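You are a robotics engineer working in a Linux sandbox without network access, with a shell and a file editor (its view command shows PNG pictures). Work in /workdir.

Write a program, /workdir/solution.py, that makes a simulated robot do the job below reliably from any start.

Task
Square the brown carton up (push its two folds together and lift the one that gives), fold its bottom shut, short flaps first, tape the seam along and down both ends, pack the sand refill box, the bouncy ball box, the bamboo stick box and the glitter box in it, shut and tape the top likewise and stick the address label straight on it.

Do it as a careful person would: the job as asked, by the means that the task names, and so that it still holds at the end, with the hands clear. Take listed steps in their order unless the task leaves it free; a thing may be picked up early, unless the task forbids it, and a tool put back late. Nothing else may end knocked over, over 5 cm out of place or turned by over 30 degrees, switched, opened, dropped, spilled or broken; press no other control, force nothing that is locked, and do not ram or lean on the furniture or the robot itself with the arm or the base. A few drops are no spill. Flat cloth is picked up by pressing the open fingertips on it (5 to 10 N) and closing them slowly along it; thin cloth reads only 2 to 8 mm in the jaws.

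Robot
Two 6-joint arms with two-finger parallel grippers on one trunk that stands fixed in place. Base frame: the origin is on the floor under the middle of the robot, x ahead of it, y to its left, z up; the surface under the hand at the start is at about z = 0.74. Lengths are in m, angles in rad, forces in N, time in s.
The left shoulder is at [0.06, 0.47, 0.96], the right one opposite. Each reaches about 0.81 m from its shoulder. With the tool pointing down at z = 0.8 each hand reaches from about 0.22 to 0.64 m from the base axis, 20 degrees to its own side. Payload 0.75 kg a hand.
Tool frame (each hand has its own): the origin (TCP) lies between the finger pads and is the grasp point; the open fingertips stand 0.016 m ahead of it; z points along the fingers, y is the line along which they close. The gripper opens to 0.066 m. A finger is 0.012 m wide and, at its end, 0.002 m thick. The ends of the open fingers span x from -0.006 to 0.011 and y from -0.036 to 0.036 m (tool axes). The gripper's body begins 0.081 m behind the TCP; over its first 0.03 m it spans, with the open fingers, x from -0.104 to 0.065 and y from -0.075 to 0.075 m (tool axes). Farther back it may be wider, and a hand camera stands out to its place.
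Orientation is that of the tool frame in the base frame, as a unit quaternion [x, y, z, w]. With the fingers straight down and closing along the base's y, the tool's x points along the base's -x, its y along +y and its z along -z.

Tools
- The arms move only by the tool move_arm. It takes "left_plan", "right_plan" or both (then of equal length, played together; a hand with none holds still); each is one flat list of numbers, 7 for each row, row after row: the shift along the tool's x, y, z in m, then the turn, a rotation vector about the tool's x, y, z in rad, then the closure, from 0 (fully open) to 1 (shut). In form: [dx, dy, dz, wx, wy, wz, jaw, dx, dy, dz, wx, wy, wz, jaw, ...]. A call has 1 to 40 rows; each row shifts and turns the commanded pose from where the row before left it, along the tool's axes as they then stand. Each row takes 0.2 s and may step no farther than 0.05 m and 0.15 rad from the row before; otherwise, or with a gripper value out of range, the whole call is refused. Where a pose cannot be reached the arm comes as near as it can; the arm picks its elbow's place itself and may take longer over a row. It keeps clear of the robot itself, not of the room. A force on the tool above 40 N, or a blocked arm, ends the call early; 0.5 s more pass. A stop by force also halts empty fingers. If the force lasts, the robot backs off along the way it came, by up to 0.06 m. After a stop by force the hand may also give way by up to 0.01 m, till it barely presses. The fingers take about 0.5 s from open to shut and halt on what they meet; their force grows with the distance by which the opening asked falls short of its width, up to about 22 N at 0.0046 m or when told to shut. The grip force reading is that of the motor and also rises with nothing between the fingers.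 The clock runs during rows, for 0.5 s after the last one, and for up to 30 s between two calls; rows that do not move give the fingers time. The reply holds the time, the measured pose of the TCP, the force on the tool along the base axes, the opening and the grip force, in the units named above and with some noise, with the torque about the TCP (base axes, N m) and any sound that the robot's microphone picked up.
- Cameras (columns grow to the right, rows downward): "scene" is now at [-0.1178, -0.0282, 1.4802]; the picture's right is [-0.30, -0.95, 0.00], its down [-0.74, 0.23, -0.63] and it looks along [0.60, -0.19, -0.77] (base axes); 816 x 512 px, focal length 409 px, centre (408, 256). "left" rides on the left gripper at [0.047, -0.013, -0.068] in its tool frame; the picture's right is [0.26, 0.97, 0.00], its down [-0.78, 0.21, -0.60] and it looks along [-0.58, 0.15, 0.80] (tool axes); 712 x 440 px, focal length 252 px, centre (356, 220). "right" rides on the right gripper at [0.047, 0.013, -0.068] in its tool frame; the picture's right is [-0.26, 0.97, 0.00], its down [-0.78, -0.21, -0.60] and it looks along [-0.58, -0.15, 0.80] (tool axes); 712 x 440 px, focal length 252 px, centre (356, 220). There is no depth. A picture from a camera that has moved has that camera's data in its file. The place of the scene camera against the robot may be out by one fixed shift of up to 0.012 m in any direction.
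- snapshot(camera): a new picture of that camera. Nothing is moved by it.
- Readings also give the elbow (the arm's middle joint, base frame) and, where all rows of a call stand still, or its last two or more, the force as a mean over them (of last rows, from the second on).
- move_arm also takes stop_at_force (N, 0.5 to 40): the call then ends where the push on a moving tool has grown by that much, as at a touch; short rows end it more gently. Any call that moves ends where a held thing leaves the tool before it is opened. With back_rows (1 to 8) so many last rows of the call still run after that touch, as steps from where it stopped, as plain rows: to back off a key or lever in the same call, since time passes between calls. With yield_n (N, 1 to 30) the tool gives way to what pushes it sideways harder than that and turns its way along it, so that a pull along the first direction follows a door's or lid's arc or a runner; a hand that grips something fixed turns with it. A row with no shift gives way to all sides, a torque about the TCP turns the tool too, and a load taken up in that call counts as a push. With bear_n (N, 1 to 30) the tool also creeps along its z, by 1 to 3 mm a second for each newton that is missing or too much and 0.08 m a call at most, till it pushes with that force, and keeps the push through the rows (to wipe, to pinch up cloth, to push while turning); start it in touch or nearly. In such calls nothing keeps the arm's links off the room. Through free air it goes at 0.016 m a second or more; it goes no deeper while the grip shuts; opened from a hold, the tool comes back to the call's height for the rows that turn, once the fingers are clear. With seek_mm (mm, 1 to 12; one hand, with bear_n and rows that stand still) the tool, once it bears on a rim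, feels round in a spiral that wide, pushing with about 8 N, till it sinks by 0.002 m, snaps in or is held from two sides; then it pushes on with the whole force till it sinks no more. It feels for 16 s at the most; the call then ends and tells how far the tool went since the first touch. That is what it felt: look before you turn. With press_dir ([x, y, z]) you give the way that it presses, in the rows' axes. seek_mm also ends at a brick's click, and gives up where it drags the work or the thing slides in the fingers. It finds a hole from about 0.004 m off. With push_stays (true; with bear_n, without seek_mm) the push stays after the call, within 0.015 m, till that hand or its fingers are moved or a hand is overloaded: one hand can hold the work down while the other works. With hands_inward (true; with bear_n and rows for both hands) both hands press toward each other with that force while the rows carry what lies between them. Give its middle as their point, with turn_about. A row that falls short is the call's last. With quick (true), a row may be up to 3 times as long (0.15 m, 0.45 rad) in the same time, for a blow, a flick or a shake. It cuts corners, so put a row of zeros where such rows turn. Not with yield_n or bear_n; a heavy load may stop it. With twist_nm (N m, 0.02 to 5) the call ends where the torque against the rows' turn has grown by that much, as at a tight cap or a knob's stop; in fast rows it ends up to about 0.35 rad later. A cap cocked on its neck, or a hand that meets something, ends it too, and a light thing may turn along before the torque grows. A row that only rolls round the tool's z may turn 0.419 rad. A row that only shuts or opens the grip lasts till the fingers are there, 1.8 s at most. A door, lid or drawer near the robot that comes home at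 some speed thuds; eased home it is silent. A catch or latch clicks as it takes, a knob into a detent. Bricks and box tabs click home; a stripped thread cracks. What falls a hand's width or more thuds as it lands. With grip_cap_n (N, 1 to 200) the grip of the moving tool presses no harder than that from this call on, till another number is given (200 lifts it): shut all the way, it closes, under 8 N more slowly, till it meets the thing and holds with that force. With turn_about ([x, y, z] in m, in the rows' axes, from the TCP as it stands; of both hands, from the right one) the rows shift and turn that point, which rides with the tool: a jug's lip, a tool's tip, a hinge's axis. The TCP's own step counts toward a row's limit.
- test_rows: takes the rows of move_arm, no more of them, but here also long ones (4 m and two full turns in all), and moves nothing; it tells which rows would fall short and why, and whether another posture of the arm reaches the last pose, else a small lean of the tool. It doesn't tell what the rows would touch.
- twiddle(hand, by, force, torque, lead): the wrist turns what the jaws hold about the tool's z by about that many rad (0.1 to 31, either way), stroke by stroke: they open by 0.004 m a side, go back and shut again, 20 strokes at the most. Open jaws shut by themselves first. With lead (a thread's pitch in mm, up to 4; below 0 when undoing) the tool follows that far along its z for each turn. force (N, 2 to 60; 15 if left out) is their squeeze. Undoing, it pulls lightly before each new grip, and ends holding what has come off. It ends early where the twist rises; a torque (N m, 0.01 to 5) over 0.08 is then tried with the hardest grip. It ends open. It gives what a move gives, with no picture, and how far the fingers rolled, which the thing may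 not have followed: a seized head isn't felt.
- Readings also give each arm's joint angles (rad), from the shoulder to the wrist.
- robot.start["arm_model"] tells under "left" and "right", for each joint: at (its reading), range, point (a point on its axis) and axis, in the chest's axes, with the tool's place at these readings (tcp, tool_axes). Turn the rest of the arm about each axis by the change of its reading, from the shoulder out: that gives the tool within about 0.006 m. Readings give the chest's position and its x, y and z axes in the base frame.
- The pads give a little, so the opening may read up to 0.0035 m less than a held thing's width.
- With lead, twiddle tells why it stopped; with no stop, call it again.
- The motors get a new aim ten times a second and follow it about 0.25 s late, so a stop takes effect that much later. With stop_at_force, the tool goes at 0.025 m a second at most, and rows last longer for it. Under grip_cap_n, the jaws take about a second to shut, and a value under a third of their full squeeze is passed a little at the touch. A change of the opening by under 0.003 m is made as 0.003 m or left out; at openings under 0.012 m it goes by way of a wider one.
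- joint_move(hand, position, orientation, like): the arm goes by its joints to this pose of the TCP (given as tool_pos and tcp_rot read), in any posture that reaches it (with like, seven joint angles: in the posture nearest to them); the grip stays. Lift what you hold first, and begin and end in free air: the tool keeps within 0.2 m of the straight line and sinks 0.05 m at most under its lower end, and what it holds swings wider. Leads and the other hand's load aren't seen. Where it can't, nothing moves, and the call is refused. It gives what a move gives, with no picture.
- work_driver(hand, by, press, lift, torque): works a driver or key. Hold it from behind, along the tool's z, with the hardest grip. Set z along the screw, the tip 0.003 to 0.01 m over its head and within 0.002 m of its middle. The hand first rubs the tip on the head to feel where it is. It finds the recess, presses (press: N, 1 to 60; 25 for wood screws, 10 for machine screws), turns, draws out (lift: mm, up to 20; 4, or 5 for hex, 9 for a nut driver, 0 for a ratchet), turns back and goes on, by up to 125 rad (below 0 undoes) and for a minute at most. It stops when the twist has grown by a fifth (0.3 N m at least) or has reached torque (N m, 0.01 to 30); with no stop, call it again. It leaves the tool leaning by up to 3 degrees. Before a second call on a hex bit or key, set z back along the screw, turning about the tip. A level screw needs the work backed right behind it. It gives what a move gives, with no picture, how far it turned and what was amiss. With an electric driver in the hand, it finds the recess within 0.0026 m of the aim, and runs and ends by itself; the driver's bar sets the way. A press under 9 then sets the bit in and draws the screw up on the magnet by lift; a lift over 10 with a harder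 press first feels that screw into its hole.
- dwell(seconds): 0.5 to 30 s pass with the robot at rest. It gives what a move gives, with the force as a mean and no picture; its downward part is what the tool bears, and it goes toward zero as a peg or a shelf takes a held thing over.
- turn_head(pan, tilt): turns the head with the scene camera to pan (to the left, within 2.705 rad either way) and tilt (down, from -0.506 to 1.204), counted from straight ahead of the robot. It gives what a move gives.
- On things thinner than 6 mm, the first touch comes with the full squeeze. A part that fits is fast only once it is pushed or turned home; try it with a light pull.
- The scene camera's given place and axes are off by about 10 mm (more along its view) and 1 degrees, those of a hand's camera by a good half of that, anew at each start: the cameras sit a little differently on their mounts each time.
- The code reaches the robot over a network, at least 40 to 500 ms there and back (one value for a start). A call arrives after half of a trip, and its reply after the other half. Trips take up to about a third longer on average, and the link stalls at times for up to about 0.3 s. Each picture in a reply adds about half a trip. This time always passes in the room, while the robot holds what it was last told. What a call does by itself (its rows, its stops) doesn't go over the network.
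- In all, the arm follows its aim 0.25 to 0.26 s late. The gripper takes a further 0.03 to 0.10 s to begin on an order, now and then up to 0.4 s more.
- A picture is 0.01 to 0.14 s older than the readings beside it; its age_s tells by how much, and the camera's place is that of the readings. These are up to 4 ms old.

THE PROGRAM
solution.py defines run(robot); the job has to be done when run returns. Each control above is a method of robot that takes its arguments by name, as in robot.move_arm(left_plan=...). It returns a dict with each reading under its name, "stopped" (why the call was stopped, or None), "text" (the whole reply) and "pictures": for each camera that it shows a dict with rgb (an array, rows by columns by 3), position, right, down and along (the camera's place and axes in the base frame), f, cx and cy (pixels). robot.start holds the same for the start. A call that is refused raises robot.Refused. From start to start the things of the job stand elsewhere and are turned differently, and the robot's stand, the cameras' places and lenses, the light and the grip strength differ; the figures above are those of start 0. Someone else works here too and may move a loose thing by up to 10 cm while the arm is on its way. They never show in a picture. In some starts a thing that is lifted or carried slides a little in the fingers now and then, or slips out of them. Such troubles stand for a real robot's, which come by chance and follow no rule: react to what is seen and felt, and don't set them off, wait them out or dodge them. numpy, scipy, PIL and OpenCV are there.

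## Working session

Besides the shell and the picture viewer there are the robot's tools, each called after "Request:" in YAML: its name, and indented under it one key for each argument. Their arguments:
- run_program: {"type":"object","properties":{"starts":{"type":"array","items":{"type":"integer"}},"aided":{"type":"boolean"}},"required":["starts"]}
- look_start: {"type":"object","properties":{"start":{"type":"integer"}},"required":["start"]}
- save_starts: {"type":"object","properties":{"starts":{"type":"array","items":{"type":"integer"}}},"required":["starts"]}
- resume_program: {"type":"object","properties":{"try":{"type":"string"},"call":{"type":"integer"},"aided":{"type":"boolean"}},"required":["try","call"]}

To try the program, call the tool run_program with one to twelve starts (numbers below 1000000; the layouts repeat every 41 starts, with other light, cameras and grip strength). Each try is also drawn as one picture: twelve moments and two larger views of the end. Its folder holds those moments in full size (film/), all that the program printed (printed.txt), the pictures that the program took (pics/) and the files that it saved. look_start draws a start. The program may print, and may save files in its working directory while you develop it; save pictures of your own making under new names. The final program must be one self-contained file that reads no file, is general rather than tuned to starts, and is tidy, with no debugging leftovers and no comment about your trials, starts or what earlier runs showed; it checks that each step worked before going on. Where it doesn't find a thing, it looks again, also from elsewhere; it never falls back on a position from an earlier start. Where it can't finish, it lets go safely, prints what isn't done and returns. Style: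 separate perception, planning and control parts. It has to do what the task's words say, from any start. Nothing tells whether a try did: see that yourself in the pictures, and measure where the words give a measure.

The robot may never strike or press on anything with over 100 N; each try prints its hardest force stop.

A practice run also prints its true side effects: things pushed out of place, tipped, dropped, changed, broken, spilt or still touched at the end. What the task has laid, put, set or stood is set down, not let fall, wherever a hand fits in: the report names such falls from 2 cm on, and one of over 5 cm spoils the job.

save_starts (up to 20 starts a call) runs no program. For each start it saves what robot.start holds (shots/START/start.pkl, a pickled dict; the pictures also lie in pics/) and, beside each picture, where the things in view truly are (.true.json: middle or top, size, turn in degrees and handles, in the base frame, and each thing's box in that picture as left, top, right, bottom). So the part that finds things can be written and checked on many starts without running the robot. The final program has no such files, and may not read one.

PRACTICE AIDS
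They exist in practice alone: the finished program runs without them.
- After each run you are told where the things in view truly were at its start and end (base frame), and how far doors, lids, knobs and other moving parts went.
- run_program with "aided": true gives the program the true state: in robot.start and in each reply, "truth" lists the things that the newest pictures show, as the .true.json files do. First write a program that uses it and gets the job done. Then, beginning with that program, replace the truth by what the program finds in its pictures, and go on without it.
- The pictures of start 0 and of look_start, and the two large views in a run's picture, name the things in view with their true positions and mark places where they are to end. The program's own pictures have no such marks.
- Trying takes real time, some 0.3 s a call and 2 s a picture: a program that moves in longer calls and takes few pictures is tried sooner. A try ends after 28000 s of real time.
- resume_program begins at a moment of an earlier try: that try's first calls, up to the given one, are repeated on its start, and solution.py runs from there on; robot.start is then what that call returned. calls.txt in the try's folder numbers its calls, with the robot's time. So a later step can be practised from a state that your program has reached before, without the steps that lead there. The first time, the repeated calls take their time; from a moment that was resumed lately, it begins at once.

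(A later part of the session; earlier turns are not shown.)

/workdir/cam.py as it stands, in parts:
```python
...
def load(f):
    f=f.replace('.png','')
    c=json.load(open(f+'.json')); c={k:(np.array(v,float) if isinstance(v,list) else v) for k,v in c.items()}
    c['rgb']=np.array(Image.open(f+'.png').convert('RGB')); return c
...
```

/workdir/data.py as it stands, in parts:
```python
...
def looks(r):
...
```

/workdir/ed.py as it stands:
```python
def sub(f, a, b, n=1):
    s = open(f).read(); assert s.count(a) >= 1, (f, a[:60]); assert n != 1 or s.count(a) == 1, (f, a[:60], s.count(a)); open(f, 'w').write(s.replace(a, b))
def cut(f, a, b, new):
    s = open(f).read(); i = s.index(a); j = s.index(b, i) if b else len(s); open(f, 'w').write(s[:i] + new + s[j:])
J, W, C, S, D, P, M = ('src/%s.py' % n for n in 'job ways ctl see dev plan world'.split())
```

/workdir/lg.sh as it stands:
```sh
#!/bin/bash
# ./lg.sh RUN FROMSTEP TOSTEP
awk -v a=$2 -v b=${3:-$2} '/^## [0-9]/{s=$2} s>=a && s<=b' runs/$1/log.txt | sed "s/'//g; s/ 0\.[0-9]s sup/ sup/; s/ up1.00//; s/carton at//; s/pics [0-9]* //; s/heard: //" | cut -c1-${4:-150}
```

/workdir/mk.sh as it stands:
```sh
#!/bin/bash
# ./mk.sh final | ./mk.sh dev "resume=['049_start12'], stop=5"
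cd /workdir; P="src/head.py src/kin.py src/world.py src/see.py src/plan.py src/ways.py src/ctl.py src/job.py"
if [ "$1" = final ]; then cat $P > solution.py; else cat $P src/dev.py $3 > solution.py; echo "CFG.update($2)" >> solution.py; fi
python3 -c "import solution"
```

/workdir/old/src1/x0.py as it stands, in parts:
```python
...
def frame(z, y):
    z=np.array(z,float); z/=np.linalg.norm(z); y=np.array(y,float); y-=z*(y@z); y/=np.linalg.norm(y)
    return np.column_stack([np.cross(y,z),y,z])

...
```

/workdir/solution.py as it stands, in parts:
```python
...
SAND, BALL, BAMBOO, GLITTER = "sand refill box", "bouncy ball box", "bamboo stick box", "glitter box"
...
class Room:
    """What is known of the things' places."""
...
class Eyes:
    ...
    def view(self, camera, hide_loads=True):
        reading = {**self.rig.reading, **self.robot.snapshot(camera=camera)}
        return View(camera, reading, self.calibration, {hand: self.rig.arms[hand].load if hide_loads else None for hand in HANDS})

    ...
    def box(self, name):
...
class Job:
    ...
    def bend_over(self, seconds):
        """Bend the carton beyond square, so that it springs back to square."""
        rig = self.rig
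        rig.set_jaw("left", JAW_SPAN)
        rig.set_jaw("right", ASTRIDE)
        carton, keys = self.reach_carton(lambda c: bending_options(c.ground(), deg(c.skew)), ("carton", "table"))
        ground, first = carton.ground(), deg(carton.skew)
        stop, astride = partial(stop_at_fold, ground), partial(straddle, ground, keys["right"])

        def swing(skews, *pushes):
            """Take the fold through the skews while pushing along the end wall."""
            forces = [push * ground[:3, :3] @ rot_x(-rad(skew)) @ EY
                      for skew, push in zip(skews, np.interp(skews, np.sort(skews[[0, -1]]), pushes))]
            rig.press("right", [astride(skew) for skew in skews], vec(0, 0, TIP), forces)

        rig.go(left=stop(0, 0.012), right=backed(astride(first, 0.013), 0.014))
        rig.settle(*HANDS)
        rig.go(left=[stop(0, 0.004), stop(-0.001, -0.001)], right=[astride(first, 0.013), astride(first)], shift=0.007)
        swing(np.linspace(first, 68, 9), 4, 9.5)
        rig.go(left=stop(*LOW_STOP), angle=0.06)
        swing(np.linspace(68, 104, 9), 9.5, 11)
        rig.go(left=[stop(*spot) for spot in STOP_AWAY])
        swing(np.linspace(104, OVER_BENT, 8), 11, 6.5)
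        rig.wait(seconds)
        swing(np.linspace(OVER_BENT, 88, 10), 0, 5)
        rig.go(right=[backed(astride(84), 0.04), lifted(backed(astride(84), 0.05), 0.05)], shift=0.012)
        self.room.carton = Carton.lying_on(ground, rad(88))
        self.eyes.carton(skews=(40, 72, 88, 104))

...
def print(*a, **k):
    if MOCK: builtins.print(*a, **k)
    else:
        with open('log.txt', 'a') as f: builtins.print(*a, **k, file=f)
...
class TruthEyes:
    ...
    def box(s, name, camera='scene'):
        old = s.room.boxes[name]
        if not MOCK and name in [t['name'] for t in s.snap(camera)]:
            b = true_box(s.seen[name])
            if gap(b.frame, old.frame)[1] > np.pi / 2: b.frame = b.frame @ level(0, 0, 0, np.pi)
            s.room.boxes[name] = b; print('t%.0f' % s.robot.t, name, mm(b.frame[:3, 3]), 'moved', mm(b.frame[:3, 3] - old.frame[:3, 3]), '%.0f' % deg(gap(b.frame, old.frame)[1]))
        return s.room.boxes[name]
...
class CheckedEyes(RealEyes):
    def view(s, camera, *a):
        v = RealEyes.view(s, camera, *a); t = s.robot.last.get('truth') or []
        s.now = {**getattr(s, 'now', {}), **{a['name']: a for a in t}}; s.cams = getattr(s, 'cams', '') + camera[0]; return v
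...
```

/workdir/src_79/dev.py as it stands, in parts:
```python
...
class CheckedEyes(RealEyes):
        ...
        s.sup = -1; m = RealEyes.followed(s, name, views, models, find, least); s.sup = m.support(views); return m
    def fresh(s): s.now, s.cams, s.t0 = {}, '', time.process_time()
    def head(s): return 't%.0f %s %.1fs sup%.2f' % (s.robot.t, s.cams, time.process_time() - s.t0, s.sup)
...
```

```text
truly, at the start (base frame, m): brown carton middle [0.435, -0.153, 0.742], turned -91.0 degrees; sand refill box middle [0.258, 0.035, 0.758], turned -1.0 degrees; brown carton inside top [0.39, -0.152, 0.813], turned -91.0 degrees; bouncy ball box middle [0.461, 0.129, 0.757], turned 35.0 degrees; bamboo stick box middle [0.394, 0.007, 0.755], turned -154.0 degrees; glitter box middle [0.477, 0.012, 0.756], turned -15.0 degrees; address label middle [0.58, 0.112, 0.815], turned -92.0 degrees; brown carton back bottom flap middle [0.345, -0.291, 0.751], turned to 0.0 degrees (shut 90.0, open 0.0); brown carton back wall middle [0.431, -0.293, 0.751], turned to 178.0 degrees (shut 90.0, open 0.0); brown carton front bottom flap middle [0.349, -0.151, 0.742], turned to 0.0 degrees (shut 90.0, open 0.0); brown carton left bottom flap middle [0.353, -0.121, 0.748], turned to 0.0 degrees (shut 90.0, open 0.0); brown carton left wall middle [0.436, -0.123, 0.748], turned to 2.0 degrees (shut 90.0, open 0.0); brown carton back top flap middle [0.518, -0.295, 0.751], turned to 0.0 degrees (shut 90.0, open 0.0); label feeder middle [0.606, 0.111, 0.777], turned -92.0 degrees; brown carton front top flap middle [0.521, -0.155, 0.742], turned to 0.0 degrees (shut 90.0, open 0.0); brown carton left top flap middle [0.518, -0.125, 0.748], turned to 0.0 degrees (shut 90.0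, open 0.0)
truly, at the end (base frame, m): brown carton middle [0.435, -0.153, 0.742], turned -91.0 degrees; sand refill box middle [0.258, 0.035, 0.758], turned -1.0 degrees; brown carton inside top [0.39, -0.152, 0.813], turned -91.0 degrees; bouncy ball box middle [0.461, 0.129, 0.757], turned 35.0 degrees; bamboo stick box middle [0.394, 0.007, 0.755], turned -154.0 degrees; glitter box middle [0.477, 0.012, 0.756], turned -15.0 degrees; address label middle [0.58, 0.112, 0.815], turned -92.0 degrees; brown carton left bottom flap middle [0.353, -0.121, 0.748], turned to 0.0 degrees (shut 90.0, open 0.0); brown carton left wall middle [0.436, -0.123, 0.748], turned to 2.0 degrees (shut 90.0, open 0.0); brown carton front bottom flap middle [0.349, -0.151, 0.742], turned to 0.0 degrees (shut 90.0, open 0.0); brown carton left top flap middle [0.518, -0.125, 0.748], turned to 0.0 degrees (shut 90.0, open 0.0); brown carton front top flap middle [0.521, -0.155, 0.742], turned to 0.0 degrees (shut 90.0, open 0.0); label feeder middle [0.606, 0.111, 0.777], turned -92.0 degrees; brown carton back bottom flap middle [0.345, -0.291, 0.751], turned to 0.0 degrees (shut 90.0, open 0.0); brown carton back wall middle [0.431, -0.293, 0.751], turned to 178.0 degrees (shut 90.0, open 0.0); brown carton back top flap middle [0.518, -0.295, 0.751], turned to 0.0 degrees (shut 90.0, open 0.0)
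truly, parts that move: brown carton back bottom flap turns from 90 (shut) to 0 (open) degrees: 0 at the start, 0 to 0 on the way, 0 at the end; brown carton back wall turns from 90 (shut) to 0 (open) degrees: 178 at the start, 178 to 178 on the way, 178 at the end; brown carton front bottom flap turns from 90 (shut) to 0 (open) degrees: 0 at the start, 0 to 0 on the way, 0 at the end; brown carton left bottom flap turns from 90 (shut) to 0 (open) degrees: 0 at the start, 0 to 0 on the way, 0 at the end; brown carton left wall turns from 90 (shut) to 0 (open) degrees: 2 at the start, 2 to 2 on the way, 2 at the end; brown carton back top flap turns from 90 (shut) to 0 (open) degrees: 0 at the start, 0 to 0 on the way, 0 at the end; brown carton front top flap turns from 90 (shut) to 0 (open) degrees: 0 at the start, 0 to 0 on the way, 0 at the end; brown carton left top flap turns from 90 (shut) to 0 (open) degrees: 0 at the start, 0 to 0 on the way, 0 at the end
Traceback (most recent call last):
  File "solution.py", line 2855, in run
    if job.attempt(logged): return
       ~~~~~~~~~~~^^^^^^^^
  File "solution.py", line 1920, in attempt
    return step()
  File "solution.py", line 2852, in logged
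    try: step()
         ~~~~^^
  File "solution.py", line 2050, in park_boxes
    if not self.move_box(name, HANDS, grips_of, spots, rise=0.05):
           ~~~~~~~~~~~~~^^^^^^^^^^^^^^^^^^^^^^^^^^^^^^^^^^^^^^^^^
  File "solution.py", line 1983, in move_box
    seen = self.eyes.box(name)
  File "solution.py", line 2797, in box
    print(s.head(), name[:6], mm(b.frame[:3, 3]), 'moved', err(b.frame, old.frame), 'err', name in s.now and err(b.frame, true_box(s.now[name]).frame, np.pi)); return b
          ~~~~~~^^
  File "solution.py", line 2764, in head
    def head(s): return 't%.0f %s %.1fs sup%.2f' % (s.robot.t, s.cams, time.process_time() - s.t0, s.sup)
                                                                                                   ^^^^^
AttributeError: 'CheckedEyes' object has no attribute 'sup'

start 23: the program crashed; ended at 69 s after 34 calls; force stops 0; side effects: none; picture: runs/080_start23/film.png
truly, at the start (base frame, m): brown carton middle [0.448, -0.19, 0.742], turned -90.0 degrees; sand refill box middle [0.342, 0.058, 0.758], turned -125.0 degrees; brown carton inside top [0.403, -0.19, 0.813], turned -90.0 degrees; bouncy ball box middle [0.46, 0.101, 0.757], turned -35.0 degrees; bamboo stick box middle [0.617, -0.119, 0.755], turned 79.0 degrees; glitter box middle [0.445, -0.037, 0.756], turned 170.0 degrees; address label middle [0.608, 0.03, 0.815], turned -90.0 degrees; brown carton left bottom flap middle [0.366, -0.16, 0.748], turned to 0.0 degrees (shut 90.0, open 0.0); brown carton front bottom flap middle [0.362, -0.19, 0.742], turned to 0.0 degrees (shut 90.0, open 0.0); brown carton left wall middle [0.448, -0.16, 0.748], turned to 2.0 degrees (shut 90.0, open 0.0); brown carton back bottom flap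 middle [0.362, -0.33, 0.751], turned to 0.0 degrees (shut 90.0, open 0.0); brown carton back wall middle [0.448, -0.33, 0.751], turned to 178.0 degrees (shut 90.0, open 0.0); brown carton left top flap middle [0.53, -0.16, 0.748], turned to 0.0 degrees (shut 90.0, open 0.0); brown carton front top flap middle [0.534, -0.19, 0.742], turned to 0.0 degrees (shut 90.0, open 0.0); brown carton back top flap middle [0.534, -0.33, 0.751], turned to 0.0 degrees (shut 90.0, open 0.0); label feeder middle [0.634, 0.03, 0.777], turned -90.0 degrees
truly, at the end (base frame, m): brown carton middle [0.448, -0.19, 0.742], turned -90.0 degrees; sand refill box middle [0.342, 0.058, 0.758], turned -125.0 degrees; brown carton inside top [0.403, -0.19, 0.813], turned -90.0 degrees; bouncy ball box middle [0.46, 0.101, 0.757], turned -35.0 degrees; bamboo stick box middle [0.617, -0.119, 0.755], turned 79.0 degrees; glitter box middle [0.445, -0.037, 0.756], turned 170.0 degrees; address label middle [0.608, 0.03, 0.815], turned -90.0 degrees; brown carton left bottom flap middle [0.366, -0.16, 0.748], turned to 0.0 degrees (shut 90.0, open 0.0); brown carton left wall middle [0.448, -0.16, 0.748], turned to 2.0 degrees (shut 90.0, open 0.0); brown carton front bottom flap middle [0.362, -0.19, 0.742], turned to 0.0 degrees (shut 90.0, open 0.0); brown carton left top flap middle [0.53, -0.16, 0.748], turned to 0.0 degrees (shut 90.0, open 0.0); label feeder middle [0.634, 0.03, 0.777], turned -90.0 degrees; brown carton front top flap middle [0.534, -0.19, 0.742], turned to 0.0 degrees (shut 90.0, open 0.0); brown carton back bottom flap middle [0.362, -0.33, 0.751], turned to 0.0 degrees (shut 90.0, open 0.0); brown carton back wall middle [0.448, -0.33, 0.751], turned to 178.0 degrees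 (shut 90.0, open 0.0); brown carton back top flap middle [0.534, -0.33, 0.751], turned to 0.0 degrees (shut 90.0, open 0.0)
truly, parts that move: brown carton left bottom flap turns from 90 (shut) to 0 (open) degrees: 0 at the start, 0 to 0 on the way, 0 at the end; brown carton front bottom flap turns from 90 (shut) to 0 (open) degrees: 0 at the start, 0 to 0 on the way, 0 at the end; brown carton left wall turns from 90 (shut) to 0 (open) degrees: 2 at the start, 2 to 2 on the way, 2 at the end; brown carton back bottom flap turns from 90 (shut) to 0 (open) degrees: 0 at the start, 0 to 0 on the way, 0 at the end; brown carton back wall turns from 90 (shut) to 0 (open) degrees: 178 at the start, 178 to 178 on the way, 178 at the end; brown carton left top flap turns from 90 (shut) to 0 (open) degrees: 0 at the start, 0 to 0 on the way, 0 at the end; brown carton front top flap turns from 90 (shut) to 0 (open) degrees: 0 at the start, 0 to 0 on the way, 0 at the end; brown carton back top flap turns from 90 (shut) to 0 (open) degrees: 0 at the start, 0 to 0 on the way, 0 at the end
Traceback (most recent call last):
  File "solution.py", line 2855, in run
    if job.attempt(logged): return
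       ~~~~~~~~~~~^^^^^^^^
  File "solution.py", line 1920, in attempt
    return step()
  File "solution.py", line 2852, in logged
    try: step()
         ~~~~^^
  File "solution.py", line 2050, in park_boxes
    if not self.move_box(name, HANDS, grips_of, spots, rise=0.05):
           ~~~~~~~~~~~~~^^^^^^^^^^^^^^^^^^^^^^^^^^^^^^^^^^^^^^^^^
  File "solution.py", line 1983, in move_box
    seen = self.eyes.box(name)
  File "solution.py", line 2797, in box
    print(s.head(), name[:6], mm(b.frame[:3, 3]), 'moved', err(b.frame, old.frame), 'err', name in s.now and err(b.frame, true_box(s.now[name]).frame, np.pi)); return b
          ~~~~~~^^
  File "solution.py", line 2764, in head
    def head(s): return 't%.0f %s %.1fs sup%.2f' % (s.robot.t, s.cams, time.process_time() - s.t0, s.sup)
                                                                                                   ^^^^^
AttributeError: 'CheckedEyes' object has no attribute 'sup'

start 28: the program crashed; ended at 64 s after 33 calls; force stops 0; side effects: none; picture: runs/080_start28/film.png
truly, at the start (base frame, m): brown carton middle [0.42, -0.283, 0.742], turned -68.0 degrees; sand refill box middle [0.347, 0.019, 0.758], turned -87.0 degrees; brown carton inside top [0.378, -0.3, 0.813], turned -68.0 degrees; bouncy ball box middle [0.458, 0.044, 0.757], turned 83.0 degrees; bamboo stick box middle [0.334, -0.09, 0.755], turned -77.0 degrees; glitter box middle [0.441, -0.065, 0.756], turned -76.0 degrees; address label middle [0.582, -0.028, 0.815], turned -83.0 degrees; brown carton front bottom flap middle [0.34, -0.315, 0.742], turned to 0.0 degrees (shut 90.0, open 0.0); brown carton left bottom flap middle [0.332, -0.286, 0.748], turned to 0.0 degrees (shut 90.0, open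 0.0); brown carton back bottom flap middle [0.392, -0.445, 0.751], turned to 0.0 degrees (shut 90.0, open 0.0); brown carton left wall middle [0.409, -0.255, 0.748], turned to 2.0 degrees (shut 90.0, open 0.0); brown carton back wall middle [0.472, -0.413, 0.751], turned to 178.0 degrees (shut 90.0, open 0.0); brown carton left top flap middle [0.485, -0.224, 0.748], turned to 0.0 degrees (shut 90.0, open 0.0); brown carton front top flap middle [0.5, -0.251, 0.742], turned to 0.0 degrees (shut 90.0, open 0.0); brown carton back top flap middle [0.552, -0.381, 0.751], turned to 0.0 degrees (shut 90.0, open 0.0); label feeder middle [0.608, -0.025, 0.777], turned -83.0 degrees
truly, at the end (base frame, m): brown carton middle [0.42, -0.283, 0.742], turned -68.0 degrees; sand refill box middle [0.347, 0.019, 0.758], turned -87.0 degrees; brown carton inside top [0.378, -0.3, 0.813], turned -68.0 degrees; bouncy ball box middle [0.458, 0.044, 0.757], turned 83.0 degrees; bamboo stick box middle [0.334, -0.09, 0.755], turned -77.0 degrees; glitter box middle [0.441, -0.065, 0.756], turned -76.0 degrees; address label middle [0.582, -0.028, 0.815], turned -83.0 degrees; label feeder middle [0.608, -0.025, 0.777], turned -83.0 degrees; brown carton left top flap middle [0.485, -0.224, 0.748], turned to 0.0 degrees (shut 90.0, open 0.0); brown carton front top flap middle [0.5, -0.251, 0.742], turned to 0.0 degrees (shut 90.0, open 0.0); brown carton left wall middle [0.409, -0.255, 0.748], turned to 2.0 degrees (shut 90.0, open 0.0); red tape gun middle [0.473, -0.62, 0.769], turned 2.0 degrees; brown carton back bottom flap middle [0.392, -0.445, 0.751], turned to 0.0 degrees (shut 90.0, open 0.0); brown carton left bottom flap middle [0.332, -0.286, 0.748], turned to 0.0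 degrees (shut 90.0, open 0.0); brown carton front bottom flap middle [0.34, -0.315, 0.742], turned to 0.0 degrees (shut 90.0, open 0.0); brown carton back wall middle [0.472, -0.413, 0.751], turned to 178.0 degrees (shut 90.0, open 0.0)
truly, parts that move: brown carton front bottom flap turns from 90 (shut) to 0 (open) degrees: 0 at the start, 0 to 0 on the way, 0 at the end; brown carton left bottom flap turns from 90 (shut) to 0 (open) degrees: 0 at the start, 0 to 0 on the way, 0 at the end; brown carton back bottom flap turns from 90 (shut) to 0 (open) degrees: 0 at the start, 0 to 0 on the way, 0 at the end; brown carton left wall turns from 90 (shut) to 0 (open) degrees: 2 at the start, 2 to 2 on the way, 2 at the end; brown carton back wall turns from 90 (shut) to 0 (open) degrees: 178 at the start, 178 to 178 on the way, 178 at the end; brown carton left top flap turns from 90 (shut) to 0 (open) degrees: 0 at the start, 0 to 0 on the way, 0 at the end; brown carton front top flap turns from 90 (shut) to 0 (open) degrees: 0 at the start, 0 to 0 on the way, 0 at the end; brown carton back top flap turns from 90 (shut) to 0 (open) degrees: 0 at the start, 0 to 0 on the way, 0 at the end
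Traceback (most recent call last):
  File "solution.py", line 2855, in run
    if job.attempt(logged): return
       ~~~~~~~~~~~^^^^^^^^
  File "solution.py", line 1920, in attempt
    return step()
  File "solution.py", line 2852, in logged
    try: step()
         ~~~~^^
  File "solution.py", line 2050, in park_boxes
    if not self.move_box(name, HANDS, grips_of, spots, rise=0.05):
           ~~~~~~~~~~~~~^^^^^^^^^^^^^^^^^^^^^^^^^^^^^^^^^^^^^^^^^
  File "solution.py", line 1983, in move_box
    seen = self.eyes.box(name)
  File "solution.py", line 2797, in box
    print(s.head(), name[:6], mm(b.frame[:3, 3]), 'moved', err(b.frame, old.frame), 'err', name in s.now and err(b.frame, true_box(s.now[name]).frame, np.pi)); return b
          ~~~~~~^^
  File "solution.py", line 2764, in head
    def head(s): return 't%.0f %s %.1fs sup%.2f' % (s.robot.t, s.cams, time.process_time() - s.t0, s.sup)
                                                                                                   ^^^^^
AttributeError: 'CheckedEyes' object has no attribute 'sup'

start 24: the program crashed; ended at 60 s after 33 calls; force stops 0; side effects: none; picture: runs/080_start24/film.png
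truly, at the start (base frame, m): brown carton middle [0.448, -0.09, 0.742], turned -90.0 degrees; sand refill box middle [0.348, 0.175, 0.758], turned -92.0 degrees; brown carton inside top [0.403, -0.09, 0.813], turned -90.0 degrees; bouncy ball box middle [0.461, 0.144, 0.757], turned 96.0 degrees; bamboo stick box middle [0.348, 0.085, 0.755], turned -92.0 degrees; glitter box middle [0.516, 0.074, 0.756], turned -83.0 degrees; address label middle [0.608, 0.13, 0.815], turned -90.0 degrees; brown carton front bottom flap middle [0.362, -0.09, 0.742], turned to 0.0 degrees (shut 90.0, open 0.0); brown carton left bottom flap middle [0.366, -0.06, 0.748], turned to 0.0 degrees (shut 90.0, open 0.0); brown carton back bottom flap middle [0.362, -0.23, 0.751], turned to 0.0 degrees (shut 90.0, open 0.0); brown carton left wall middle [0.448, -0.06, 0.748], turned to 2.0 degrees (shut 90.0, open 0.0); brown carton back wall middle [0.448, -0.23, 0.751], turned to 178.0 degrees (shut 90.0, open 0.0); brown carton left top flap middle [0.53, -0.06, 0.748], turned to 0.0 degrees (shut 90.0, open 0.0); brown carton front top flap middle [0.534, -0.09, 0.742], turned to 0.0 degrees (shut 90.0, open 0.0); brown carton back top flap middle [0.534, -0.23, 0.751], turned to 0.0 degrees (shut 90.0, open 0.0); red tape gun middle [0.472, -0.453, 0.769], turned 5.0 degrees
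truly, at the end (base frame, m): brown carton middle [0.448, -0.09, 0.742], turned -90.0 degrees; sand refill box middle [0.348, 0.175, 0.758], turned -92.0 degrees; brown carton inside top [0.403, -0.09, 0.813], turned -90.0 degrees; bouncy ball box middle [0.461, 0.144, 0.757], turned 96.0 degrees; bamboo stick box middle [0.348, 0.085, 0.755], turned -92.0 degrees; glitter box middle [0.516, 0.074, 0.756], turned -83.0 degrees; address label middle [0.608, 0.13, 0.815], turned -90.0 degrees; brown carton left bottom flap middle [0.366, -0.06, 0.748], turned to 0.0 degrees (shut 90.0, open 0.0); brown carton left wall middle [0.448, -0.06, 0.748], turned to 2.0 degrees (shut 90.0, open 0.0); brown carton front bottom flap middle [0.362, -0.09, 0.742], turned to 0.0 degrees (shut 90.0, open 0.0); label feeder middle [0.634, 0.13, 0.777], turned -90.0 degrees; brown carton left top flap middle [0.53, -0.06, 0.748], turned to 0.0 degrees (shut 90.0, open 0.0); brown carton front top flap middle [0.534, -0.09, 0.742], turned to 0.0 degrees (shut 90.0, open 0.0); brown carton back bottom flap middle [0.362, -0.23, 0.751], turned to 0.0 degrees (shut 90.0, open 0.0); brown carton back wall middle [0.448, -0.23, 0.751], turned to 178.0 degrees (shut 90.0, open 0.0); yellow face cloth middle [0.511, -0.725, 0.755], its own corners [[0.469, -0.723, 0.742], [0.468, -0.834, 0.745], [0.561, -0.834, 0.743], [0.6, -0.689, 0.743]], 47% lying open
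truly, parts that move: brown carton front bottom flap turns from 90 (shut) to 0 (open) degrees: 0 at the start, 0 to 0 on the way, 0 at the end; brown carton left bottom flap turns from 90 (shut) to 0 (open) degrees: 0 at the start, 0 to 0 on the way, 0 at the end; brown carton back bottom flap turns from 90 (shut) to 0 (open) degrees: 0 at the start, 0 to 0 on the way, 0 at the end; brown carton left wall turns from 90 (shut) to 0 (open) degrees: 2 at the start, 2 to 2 on the way, 2 at the end; brown carton back wall turns from 90 (shut) to 0 (open) degrees: 178 at the start, 178 to 178 on the way, 178 at the end; brown carton left top flap turns from 90 (shut) to 0 (open) degrees: 0 at the start, 0 to 0 on the way, 0 at the end; brown carton front top flap turns from 90 (shut) to 0 (open) degrees: 0 at the start, 0 to 0 on the way, 0 at the end; brown carton back top flap turns from 90 (shut) to 0 (open) degrees: 0 at the start, 0 to 0 on the way, 0 at the end
Traceback (most recent call last):
  File "solution.py", line 2855, in run
    if job.attempt(logged): return
       ~~~~~~~~~~~^^^^^^^^
  File "solution.py", line 1920, in attempt
    return step()
  File "solution.py", line 2852, in logged
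    try: step()
         ~~~~^^
  File "solution.py", line 2050, in park_boxes
    if not self.move_box(name, HANDS, grips_of, spots, rise=0.05):
           ~~~~~~~~~~~~~^^^^^^^^^^^^^^^^^^^^^^^^^^^^^^^^^^^^^^^^^
  File "solution.py", line 1983, in move_box
    seen = self.eyes.box(name)
  File "solution.py", line 2797, in box
    print(s.head(), name[:6], mm(b.frame[:3, 3]), 'moved', err(b.frame, old.frame), 'err', name in s.now and err(b.frame, true_box(s.now[name]).frame, np.pi)); return b
          ~~~~~~^^
  File "solution.py", line 2764, in head
    def head(s): return 't%.0f %s %.1fs sup%.2f' % (s.robot.t, s.cams, time.process_time() - s.t0, s.sup)
                                                                                                   ^^^^^
AttributeError: 'CheckedEyes' object has no attribute 'sup'

start 25: the program crashed; ended at 79 s after 33 calls; force stops 0; side effects: none; picture: runs/080_start25/film.png
truly, at the start (base frame, m): brown carton middle [0.358, -0.13, 0.742], turned -66.0 degrees; sand refill box middle [0.32, 0.147, 0.758], turned -153.0 degrees; brown carton inside top [0.317, -0.148, 0.813], turned -66.0 degrees; bouncy ball box middle [0.535, 0.2, 0.757], turned -3.0 degrees; bamboo stick box middle [0.34, 0.038, 0.755], turned 79.0 degrees; glitter box middle [0.465, 0.097, 0.756], turned -143.0 degrees; address label middle [0.619, 0.116, 0.815], turned -93.0 degrees; brown carton left wall middle [0.346, -0.102, 0.748], turned to 2.0 degrees (shut 90.0, open 0.0); brown carton left bottom flap middle [0.271, -0.135, 0.748], turned to 0.0 degrees (shut 90.0, open 0.0); brown carton left top flap middle [0.422, -0.069, 0.748], turned to 0.0 degrees (shut 90.0, open 0.0); brown carton front bottom flap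 middle [0.279, -0.164, 0.742], turned to 0.0 degrees (shut 90.0, open 0.0); brown carton front top flap middle [0.437, -0.095, 0.742], turned to 0.0 degrees (shut 90.0, open 0.0); brown carton back wall middle [0.414, -0.258, 0.751], turned to 178.0 degrees (shut 90.0, open 0.0); brown carton back bottom flap middle [0.335, -0.292, 0.751], turned to 0.0 degrees (shut 90.0, open 0.0); brown carton back top flap middle [0.493, -0.224, 0.751], turned to 0.0 degrees (shut 90.0, open 0.0); red tape gun middle [0.458, -0.455, 0.769], turned 19.0 degrees
truly, at the end (base frame, m): brown carton middle [0.358, -0.13, 0.742], turned -66.0 degrees; sand refill box middle [0.32, 0.147, 0.758], turned -153.0 degrees; brown carton inside top [0.317, -0.148, 0.813], turned -66.0 degrees; bouncy ball box middle [0.535, 0.2, 0.757], turned -3.0 degrees; bamboo stick box middle [0.34, 0.038, 0.755], turned 79.0 degrees; glitter box middle [0.465, 0.097, 0.756], turned -143.0 degrees; address label middle [0.619, 0.116, 0.815], turned -93.0 degrees; brown carton left top flap middle [0.422, -0.069, 0.748], turned to 0.0 degrees (shut 90.0, open 0.0); brown carton left wall middle [0.346, -0.102, 0.748], turned to 2.0 degrees (shut 90.0, open 0.0); brown carton front top flap middle [0.437, -0.095, 0.742], turned to 0.0 degrees (shut 90.0, open 0.0); brown carton left bottom flap middle [0.271, -0.135, 0.748], turned to 0.0 degrees (shut 90.0, open 0.0); brown carton front bottom flap middle [0.279, -0.164, 0.742], turned to 0.0 degrees (shut 90.0, open 0.0); label feeder middle [0.645, 0.115, 0.777], turned -93.0 degrees; red tape gun middle [0.458, -0.455, 0.769], turned 19.0 degrees; yellow face cloth middle [0.511, -0.725, 0.755], its own corners [[0.469, -0.723, 0.742], [0.468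, -0.834, 0.745], [0.561, -0.834, 0.743], [0.6, -0.689, 0.743]], 47% lying open; brown carton back bottom flap middle [0.335, -0.292, 0.751], turned to 0.0 degrees (shut 90.0, open 0.0)
truly, parts that move: brown carton left wall turns from 90 (shut) to 0 (open) degrees: 2 at the start, 2 to 2 on the way, 2 at the end; brown carton left bottom flap turns from 90 (shut) to 0 (open) degrees: 0 at the start, 0 to 0 on the way, 0 at the end; brown carton left top flap turns from 90 (shut) to 0 (open) degrees: 0 at the start, 0 to 0 on the way, 0 at the end; brown carton front bottom flap turns from 90 (shut) to 0 (open) degrees: 0 at the start, 0 to 0 on the way, 0 at the end; brown carton front top flap turns from 90 (shut) to 0 (open) degrees: 0 at the start, 0 to 0 on the way, 0 at the end; brown carton back wall turns from 90 (shut) to 0 (open) degrees: 178 at the start, 178 to 178 on the way, 178 at the end; brown carton back bottom flap turns from 90 (shut) to 0 (open) degrees: 0 at the start, 0 to 0 on the way, 0 at the end; brown carton back top flap turns from 90 (shut) to 0 (open) degrees: 0 at the start, 0 to 0 on the way, 0 at the end
Traceback (most recent call last):
  File "solution.py", line 2855, in run
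    if job.attempt(logged): return
       ~~~~~~~~~~~^^^^^^^^
  File "solution.py", line 1920, in attempt
    return step()
  File "solution.py", line 2852, in logged
    try: step()
         ~~~~^^
  File "solution.py", line 2050, in park_boxes
    if not self.move_box(name, HANDS, grips_of, spots, rise=0.05):
           ~~~~~~~~~~~~~^^^^^^^^^^^^^^^^^^^^^^^^^^^^^^^^^^^^^^^^^
  File "solution.py", line 1983, in move_box
    seen = self.eyes.box(name)
  File "solution.py", line 2797, in box
    print(s.head(), name[:6], mm(b.frame[:3, 3]), 'moved', err(b.frame, old.frame), 'err', name in s.now and err(b.frame, true_box(s.now[name]).frame, np.pi)); return b
          ~~~~~~^^
  File "solution.py", line 2764, in head
    def head(s): return 't%.0f %s %.1fs sup%.2f' % (s.robot.t, s.cams, time.process_time() - s.t0, s.sup)
                                                                                                   ^^^^^
AttributeError: 'CheckedEyes' object has no attribute 'sup'

start 14: the program crashed; ended at 74 s after 33 calls; force stops 0; side effects: none; picture: runs/080_start14/film.png
truly, at the start (base frame, m): brown carton middle [0.353, -0.107, 0.742], turned -98.0 degrees; sand refill box middle [0.307, 0.156, 0.758], turned -108.0 degrees; brown carton inside top [0.309, -0.1, 0.813], turned -98.0 degrees; bouncy ball box middle [0.43, 0.166, 0.757], turned 121.0 degrees; bamboo stick box middle [0.294, 0.075, 0.755], turned -98.0 degrees; glitter box middle [0.437, 0.062, 0.756], turned -132.0 degrees; address label middle [0.544, 0.108, 0.815], turned -89.0 degrees; brown carton left bottom flap middle [0.276, -0.065, 0.748], turned to 0.0 degrees (shut 90.0, open 0.0); brown carton front bottom flap middle [0.267, -0.094, 0.742],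 turned to 0.0 degrees (shut 90.0, open 0.0); brown carton left wall middle [0.357, -0.077, 0.748], turned to 2.0 degrees (shut 90.0, open 0.0); label feeder middle [0.57, 0.108, 0.777], turned -89.0 degrees; brown carton back bottom flap middle [0.247, -0.232, 0.751], turned to 0.0 degrees (shut 90.0, open 0.0); brown carton left top flap middle [0.439, -0.089, 0.748], turned to 0.0 degrees (shut 90.0, open 0.0); brown carton back wall middle [0.332, -0.245, 0.751], turned to 178.0 degrees (shut 90.0, open 0.0); brown carton front top flap middle [0.438, -0.119, 0.742], turned to 0.0 degrees (shut 90.0, open 0.0); brown carton back top flap middle [0.417, -0.258, 0.751], turned to 0.0 degrees (shut 90.0, open 0.0)
truly, at the end (base frame, m): brown carton middle [0.353, -0.107, 0.742], turned -98.0 degrees; sand refill box middle [0.307, 0.156, 0.758], turned -108.0 degrees; brown carton inside top [0.309, -0.1, 0.813], turned -98.0 degrees; bouncy ball box middle [0.43, 0.166, 0.757], turned 121.0 degrees; bamboo stick box middle [0.294, 0.075, 0.755], turned -98.0 degrees; glitter box middle [0.437, 0.062, 0.756], turned -132.0 degrees; address label middle [0.544, 0.108, 0.815], turned -89.0 degrees; brown carton left bottom flap middle [0.276, -0.065, 0.748], turned to 0.0 degrees (shut 90.0, open 0.0); brown carton left wall middle [0.357, -0.077, 0.748], turned to 2.0 degrees (shut 90.0, open 0.0); brown carton front bottom flap middle [0.267, -0.094, 0.742], turned to 0.0 degrees (shut 90.0, open 0.0); label feeder middle [0.57, 0.108, 0.777], turned -89.0 degrees; brown carton left top flap middle [0.439, -0.089, 0.748], turned to 0.0 degrees (shut 90.0, open 0.0); brown carton right wall middle [0.328, -0.275, 0.744], turned to 2.0 degrees (shut 90.0, open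 0.0); brown carton front top flap middle [0.438, -0.119, 0.742], turned to 0.0 degrees (shut 90.0, open 0.0); brown carton right top flap middle [0.409, -0.287, 0.744], turned to -0.0 degrees (shut 90.0, open 0.0); brown carton back wall middle [0.332, -0.245, 0.751], turned to 178.0 degrees (shut 90.0, open 0.0)
truly, parts that move: brown carton left bottom flap turns from 90 (shut) to 0 (open) degrees: 0 at the start, 0 to 0 on the way, 0 at the end; brown carton front bottom flap turns from 90 (shut) to 0 (open) degrees: 0 at the start, 0 to 0 on the way, 0 at the end; brown carton left wall turns from 90 (shut) to 0 (open) degrees: 2 at the start, 2 to 2 on the way, 2 at the end; brown carton back bottom flap turns from 90 (shut) to 0 (open) degrees: 0 at the start, 0 to 0 on the way, 0 at the end; brown carton left top flap turns from 90 (shut) to 0 (open) degrees: 0 at the start, 0 to 0 on the way, 0 at the end; brown carton back wall turns from 90 (shut) to 0 (open) degrees: 178 at the start, 178 to 178 on the way, 178 at the end; brown carton front top flap turns from 90 (shut) to 0 (open) degrees: 0 at the start, 0 to 0 on the way, 0 at the end; brown carton back top flap turns from 90 (shut) to 0 (open) degrees: 0 at the start, 0 to 0 on the way, 0 at the end
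Traceback (most recent call last):
  File "solution.py", line 2855, in run
    if job.attempt(logged): return
       ~~~~~~~~~~~^^^^^^^^
  File "solution.py", line 1920, in attempt
    return step()
  File "solution.py", line 2852, in logged
    try: step()
         ~~~~^^
  File "solution.py", line 2050, in park_boxes
    if not self.move_box(name, HANDS, grips_of, spots, rise=0.05):
           ~~~~~~~~~~~~~^^^^^^^^^^^^^^^^^^^^^^^^^^^^^^^^^^^^^^^^^
  File "solution.py", line 1983, in move_box
    seen = self.eyes.box(name)
  File "solution.py", line 2797, in box
    print(s.head(), name[:6], mm(b.frame[:3, 3]), 'moved', err(b.frame, old.frame), 'err', name in s.now and err(b.frame, true_box(s.now[name]).frame, np.pi)); return b
          ~~~~~~^^
  File "solution.py", line 2764, in head
    def head(s): return 't%.0f %s %.1fs sup%.2f' % (s.robot.t, s.cams, time.process_time() - s.t0, s.sup)
                                                                                                   ^^^^^
AttributeError: 'CheckedEyes' object has no attribute 'sup'

start 30: the program crashed; ended at 72 s after 34 calls; force stops 0; side effects: none; picture: runs/080_start30/film.png
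truly, at the start (base frame, m): brown carton middle [0.397, -0.095, 0.742], turned -97.0 degrees; sand refill box middle [0.31, 0.197, 0.758], turned -85.0 degrees; brown carton inside top [0.352, -0.09, 0.813], turned -97.0 degrees; bouncy ball box middle [0.537, 0.187, 0.757], turned -30.0 degrees; bamboo stick box middle [0.38, 0.089, 0.755], turned -173.0 degrees; glitter box middle [0.52, 0.06, 0.756], turned -145.0 degrees; address label middle [0.648, 0.138, 0.815], turned -77.0 degrees; brown carton left bottom flap middle [0.318, -0.056, 0.748], turned to 0.0 degrees (shut 90.0, open 0.0); brown carton front bottom flap middle [0.311, -0.085, 0.742], turned to 0.0 degrees (shut 90.0, open 0.0); brown carton left wall middle [0.4, -0.065, 0.748], turned to 2.0 degrees (shut 90.0, open 0.0); brown carton back bottom flap middle [0.295, -0.224, 0.751], turned to 0.0 degrees (shut 90.0, open 0.0); brown carton back wall middle [0.381, -0.234, 0.751], turned to 178.0 degrees (shut 90.0, open 0.0); brown carton left top flap middle [0.482, -0.075, 0.748], turned to 0.0 degrees (shut 90.0, open 0.0); brown carton front top flap middle [0.483, -0.105, 0.742], turned to 0.0 degrees (shut 90.0, open 0.0); brown carton back top flap middle [0.466, -0.244, 0.751], turned to 0.0 degrees (shut 90.0, open 0.0); label feeder middle [0.673, 0.144, 0.777], turned -77.0 degrees
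truly, at the end (base frame, m): brown carton middle [0.397, -0.095, 0.742], turned -97.0 degrees; sand refill box middle [0.31, 0.197, 0.758], turned -85.0 degrees; brown carton inside top [0.352, -0.09, 0.813], turned -97.0 degrees; bouncy ball box middle [0.537, 0.187, 0.757], turned -30.0 degrees; bamboo stick box middle [0.38, 0.089, 0.755], turned -173.0 degrees; glitter box middle [0.52, 0.06, 0.756], turned -145.0 degrees; address label middle [0.648, 0.138, 0.815], turned -77.0 degrees; brown carton left bottom flap middle [0.318, -0.056, 0.748], turned to 0.0 degrees (shut 90.0, open 0.0); brown carton left wall middle [0.4, -0.065, 0.748], turned to 2.0 degrees (shut 90.0, open 0.0); brown carton front bottom flap middle [0.311, -0.085, 0.742], turned to 0.0 degrees (shut 90.0, open 0.0); brown carton left top flap middle [0.482, -0.075, 0.748], turned to 0.0 degrees (shut 90.0, open 0.0); brown carton front top flap middle [0.483, -0.105, 0.742], turned to 0.0 degrees (shut 90.0, open 0.0); label feeder middle [0.673, 0.144, 0.777], turned -77.0 degrees; red tape gun middle [0.471, -0.477, 0.769], turned 24.0 degrees; yellow face cloth middle [0.511, -0.725, 0.755], its own corners [[0.469, -0.723, 0.742], [0.468, -0.834, 0.745], [0.561, -0.834, 0.743], [0.6, -0.689, 0.743]], 47% lying open; brown carton back bottom flap middle [0.295, -0.224, 0.751], turned to 0.0 degrees (shut 90.0, open 0.0)
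truly, parts that move: brown carton left bottom flap turns from 90 (shut) to 0 (open) degrees: 0 at the start, 0 to 0 on the way, 0 at the end; brown carton front bottom flap turns from 90 (shut) to 0 (open) degrees: 0 at the start, 0 to 0 on the way, 0 at the end; brown carton left wall turns from 90 (shut) to 0 (open) degrees: 2 at the start, 2 to 2 on the way, 2 at the end; brown carton back bottom flap turns from 90 (shut) to 0 (open) degrees: 0 at the start, 0 to 0 on the way, 0 at the end; brown carton back wall turns from 90 (shut) to 0 (open) degrees: 178 at the start, 178 to 178 on the way, 178 at the end; brown carton left top flap turns from 90 (shut) to 0 (open) degrees: 0 at the start, 0 to 0 on the way, 0 at the end; brown carton front top flap turns from 90 (shut) to 0 (open) degrees: 0 at the start, 0 to 0 on the way, 0 at the end; brown carton back top flap turns from 90 (shut) to 0 (open) degrees: 0 at the start, 0 to 0 on the way, 0 at the end
Traceback (most recent call last):
  File "solution.py", line 2855, in run
    if job.attempt(logged): return
       ~~~~~~~~~~~^^^^^^^^
  File "solution.py", line 1920, in attempt
    return step()
  File "solution.py", line 2852, in logged
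    try: step()
         ~~~~^^
  File "solution.py", line 2050, in park_boxes
    if not self.move_box(name, HANDS, grips_of, spots, rise=0.05):
           ~~~~~~~~~~~~~^^^^^^^^^^^^^^^^^^^^^^^^^^^^^^^^^^^^^^^^^
  File "solution.py", line 1983, in move_box
    seen = self.eyes.box(name)
  File "solution.py", line 2797, in box
    print(s.head(), name[:6], mm(b.frame[:3, 3]), 'moved', err(b.frame, old.frame), 'err', name in s.now and err(b.frame, true_box(s.now[name]).frame, np.pi)); return b
          ~~~~~~^^
  File "solution.py", line 2764, in head
    def head(s): return 't%.0f %s %.1fs sup%.2f' % (s.robot.t, s.cams, time.process_time() - s.t0, s.sup)
                                                                                                   ^^^^^
AttributeError: 'CheckedEyes' object has no attribute 'sup'
```

```bash
cd /workdir && cat > e_.py <<'EOF'
from ed import *
sub(D, "def fresh(s): s.now, s.cams, s.t0 = {}, '', time.process_time()", "def fresh(s): s.now, s.cams, s.t0, s.sup = {}, '', time.process_time(), 9")
EOF
python3 e_.py; ./lg.sh 080_start15 2 2 170 | tail -16; ./lg.sh 080_start15 6 6 130 | grep -A18 "roll \[92 14\]"; grep -E "TROUBLE|BAD|STOP|^## " runs/080_start15/log.txt | cut -c1-140
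```

```text
t261 slr sup0.84 [367 -157 776] yaw92 up-0.00 th28 fl[0 0 0 0] err [3 3 -0]0.4 th-0 [0 0 0 0] 
  t269.0 l[362 34 783]e[0 6 -1]F[5 -6 -7]o66 r[378 -331 836]e[-1 -2 1]F[3 -0 4]o38 at[367 -157 776] yaw92 up-0.00 th28 fl[0 0 0 0]
t269 slr sup0.84 [367 -157 776] yaw92 up-0.00 th28 fl[0 0 0 0] err [2 3 -0]0.4 th-0 [0 0 0 0] 
  t273.3 l[363 21 757]e[1 3 1]F[-5 6 6]o66 r[376 -310 813]e[-1 -1 2]F[3 -1 5]o38 at[367 -157 776] yaw92 up-0.00 th28 fl[0 0 0 0]
  t275.2 l[363 19 755]e[1 1 -1]F[-7 8 5]o66 r[376 -309 810]e[-1 1 -1]F[3 0 5]o38 at[367 -157 776] yaw92 up-0.00 th28 fl[0 0 0 0]
  t277.1 l[360 17 755]e[-2 -1 -1]F[2 -2 3]o66 r[377 -310 809]e[-0 -0 -2]F[-8 -1 3]o38 at[367 -157 776] yaw92 up-0.00 th28 fl[0 0 0 0]
  t279.8 l[362 15 747]e[-0 -2 4]F[-6 10 12]o66 r[377 -287 800]e[1 0 -1]F[-8 -2 5]o38 at[367 -157 776] yaw92 up-0.00 th27 fl[0 0 0 0]
  t283.7 l[363 14 747]e[1 -3 4]F[-3 9 11]o66 r[376 -234 858]e[7 -8 2]F[-0 -11 -3]o41 at[367 -128 806] yaw92 up0.00 th58 fl[0 0 0 0]
  t286.9 l[363 17 755]e[1 4 -2]F[1 3 4]o66 r[375 -230 859]e[6 -4 3]F[-2 -6 -3]o39 at[366 -122 807] yaw92 up-0.00 th54 fl[0 0 0 0]
   t291.2 STOP stopped in row 9 (right hand): the held thing left the tool; the commanded pose is now the measured one
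  t294.8 l[362 18 750]e[-0 5 -8]F[-4 8 6]o66 r[376 -153 873]e[10 5 16]F[-4 -1 19]o40 at[368 -77 812] yaw94 up-0.00 th102 fl[0 0 0 0]
  t297.8 l[349 150 806]e[-6 2 -8]F[7 -5 -7]o66 r[376 -151 872]e[10 7 15]F[-5 -1 18]o40 at[368 -77 812] yaw94 up-0.00 th102 fl[0 0 0 0]
  t301.0 l[349 151 806]e[-7 4 -8]F[6 -4 -6]o66 r[372 -102 838]e[6 -1 6]F[-10 -12 16]o38 at[367 -54 793] yaw93 up0.00 th135 fl[0 0 0 0]
  t323.6 l[349 152 809]e[-7 4 -5]F[2 -2 -4]o66 r[374 -185 873]e[2 0 -1]F[9 6 0]o39 at[367 -98 813] yaw93 up-0.00 th98 fl[-0 0 0 0]
  t327.0 l[349 152 809]e[-7 4 -5]F[3 -2 -3]o66 r[374 -229 954]e[1 -3 -8]F[-1 1 -8]o38 at[367 -105 814] yaw93 up0.00 th92 fl[-0 0 0 0]
t327 slr sup0.90 [367 -105 814] yaw93 up0.00 th92 fl[-0 0 0 0] err [4 3 -0]0.3 th0 [0 -0 0 0] 
t539 roll [92 14] [23 0 -8] at [95 -1 13] sh1 defl [-3 -4 4] [-2 3 24] 1
t544 roll [126 -6] [62 0 0] at [132 -1 -10] sh1 defl [6 4 -17] [-5 4 42] 0
t545 roll [126 -11] [62 0 0] at [129 -2 -16] sh1 defl [6 2 -20] [-5 4 42] 0
t546 roll [116 -11] [62 -4 0] at [114 1 -9] sh1 defl [13 3 -20] [-5 4 43] 0
   t547.9 rip
t548 roll [116 -11] [62 -10 0] at [107 3 -8] sh1 defl [20 3 -23] [-6 4 45] 1
t550 roll [116 -23] [62 -10 0] at [106 1 -17] sh1 defl [19 2 -18] [-6 4 45] 0
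   t551.0 rip
t551 roll [116 -35] [62 -10 0] at [106 1 -33] sh1 defl [19 2 -19] [-6 4 45] 1
t553 roll [116 -47] [62 -10 0] at [106 1 -46] sh1 defl [19 3 -18] [-6 4 45] 0
   t557.2 snap
t557 roll [170 80] [30 0 0] at [172 -3 75] sh1 defl [7 4 -15] [-6 4 42] 0
t561 sl sup0.80 [376 -120 861] yaw129 th89 fl[90 90 90 90] err [2 4 -1]0.2 th0 [-0 -7 -0 -7] 
## 0 look round: t0 call 0 pics 0 real 0
## 1 make room: t78 call 30 pics 14 real 95
## 2 square the carton up: t216 call 107 pics 28 real 303
   t291.2 STOP stopped in row 9 (right hand): the held thing left the tool; the commanded pose is now the measured one
## 3 stand the carton up: t327 call 184 pics 72 real 556
## 4 fold the bottom's short flaps: t358 call 201 pics 78 real 615
## 5 fold the bottom's long flaps: t394 call 217 pics 84 real 684
## 6 tape the bottom: t444 call 240 pics 90 real 798
## 7 put the tape gun back: t561 call 296 pics 98 real 1059
## 8 turn the carton over: t586 call 304 pics 100 real 1108
## 9 spread the top flaps: t625 call 322 pics 106 real 1182
```

```bash
cd /workdir && cat > e_.py <<'EOF'
from ed import *
sub(J, "swing(np.linspace(first, 68, 9), 4, 9.5)", "swing(np.linspace(first, max(first + 1, 75), 10), 4, 9.5)")
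sub(J, "swing(np.linspace(68, 104, 9), 9.5, 11)", "swing(np.linspace(max(first, 75), 104, 8), 9.5, 11)")
EOF
python3 e_.py && ./mk.sh dev "watch=3100" && cat > t_.py <<'EOF'
from u2 import *
import solution as S, types
L=looks('079_start15'); D=pickle.load(open('runs/079_start15/states.pkl','rb')); d=pickle.loads(D[10]['state'])
l0=[l for l in L if l['step']==10 and 'box' in l['tag'] and abs(l['reading']['t']-769)<2]
room=Room(); room.__dict__.update(l0[0]['room'])
e=S.CheckedEyes(types.SimpleNamespace(t=0),None,room); V=[view(l,d['eyes']['calibration']) for l in l0]
e.views_of=lambda p:V
import os; os.chdir('/tmp'); b=e.box(BAMBOO); print(b.frame[:3,3],b.size)
e.views_of=lambda p:V[:1]
try: b=e.box(BAMBOO); print(b.frame[:3,3],b.size)
except S.Trouble as w: print(w)
EOF
timeout 100 python3 t_.py
```

```text
[-0.019  0.033  0.848] [0.074 0.044 0.03 ]
[-0.014  0.037  0.848] [0.074 0.044 0.03 ]
```

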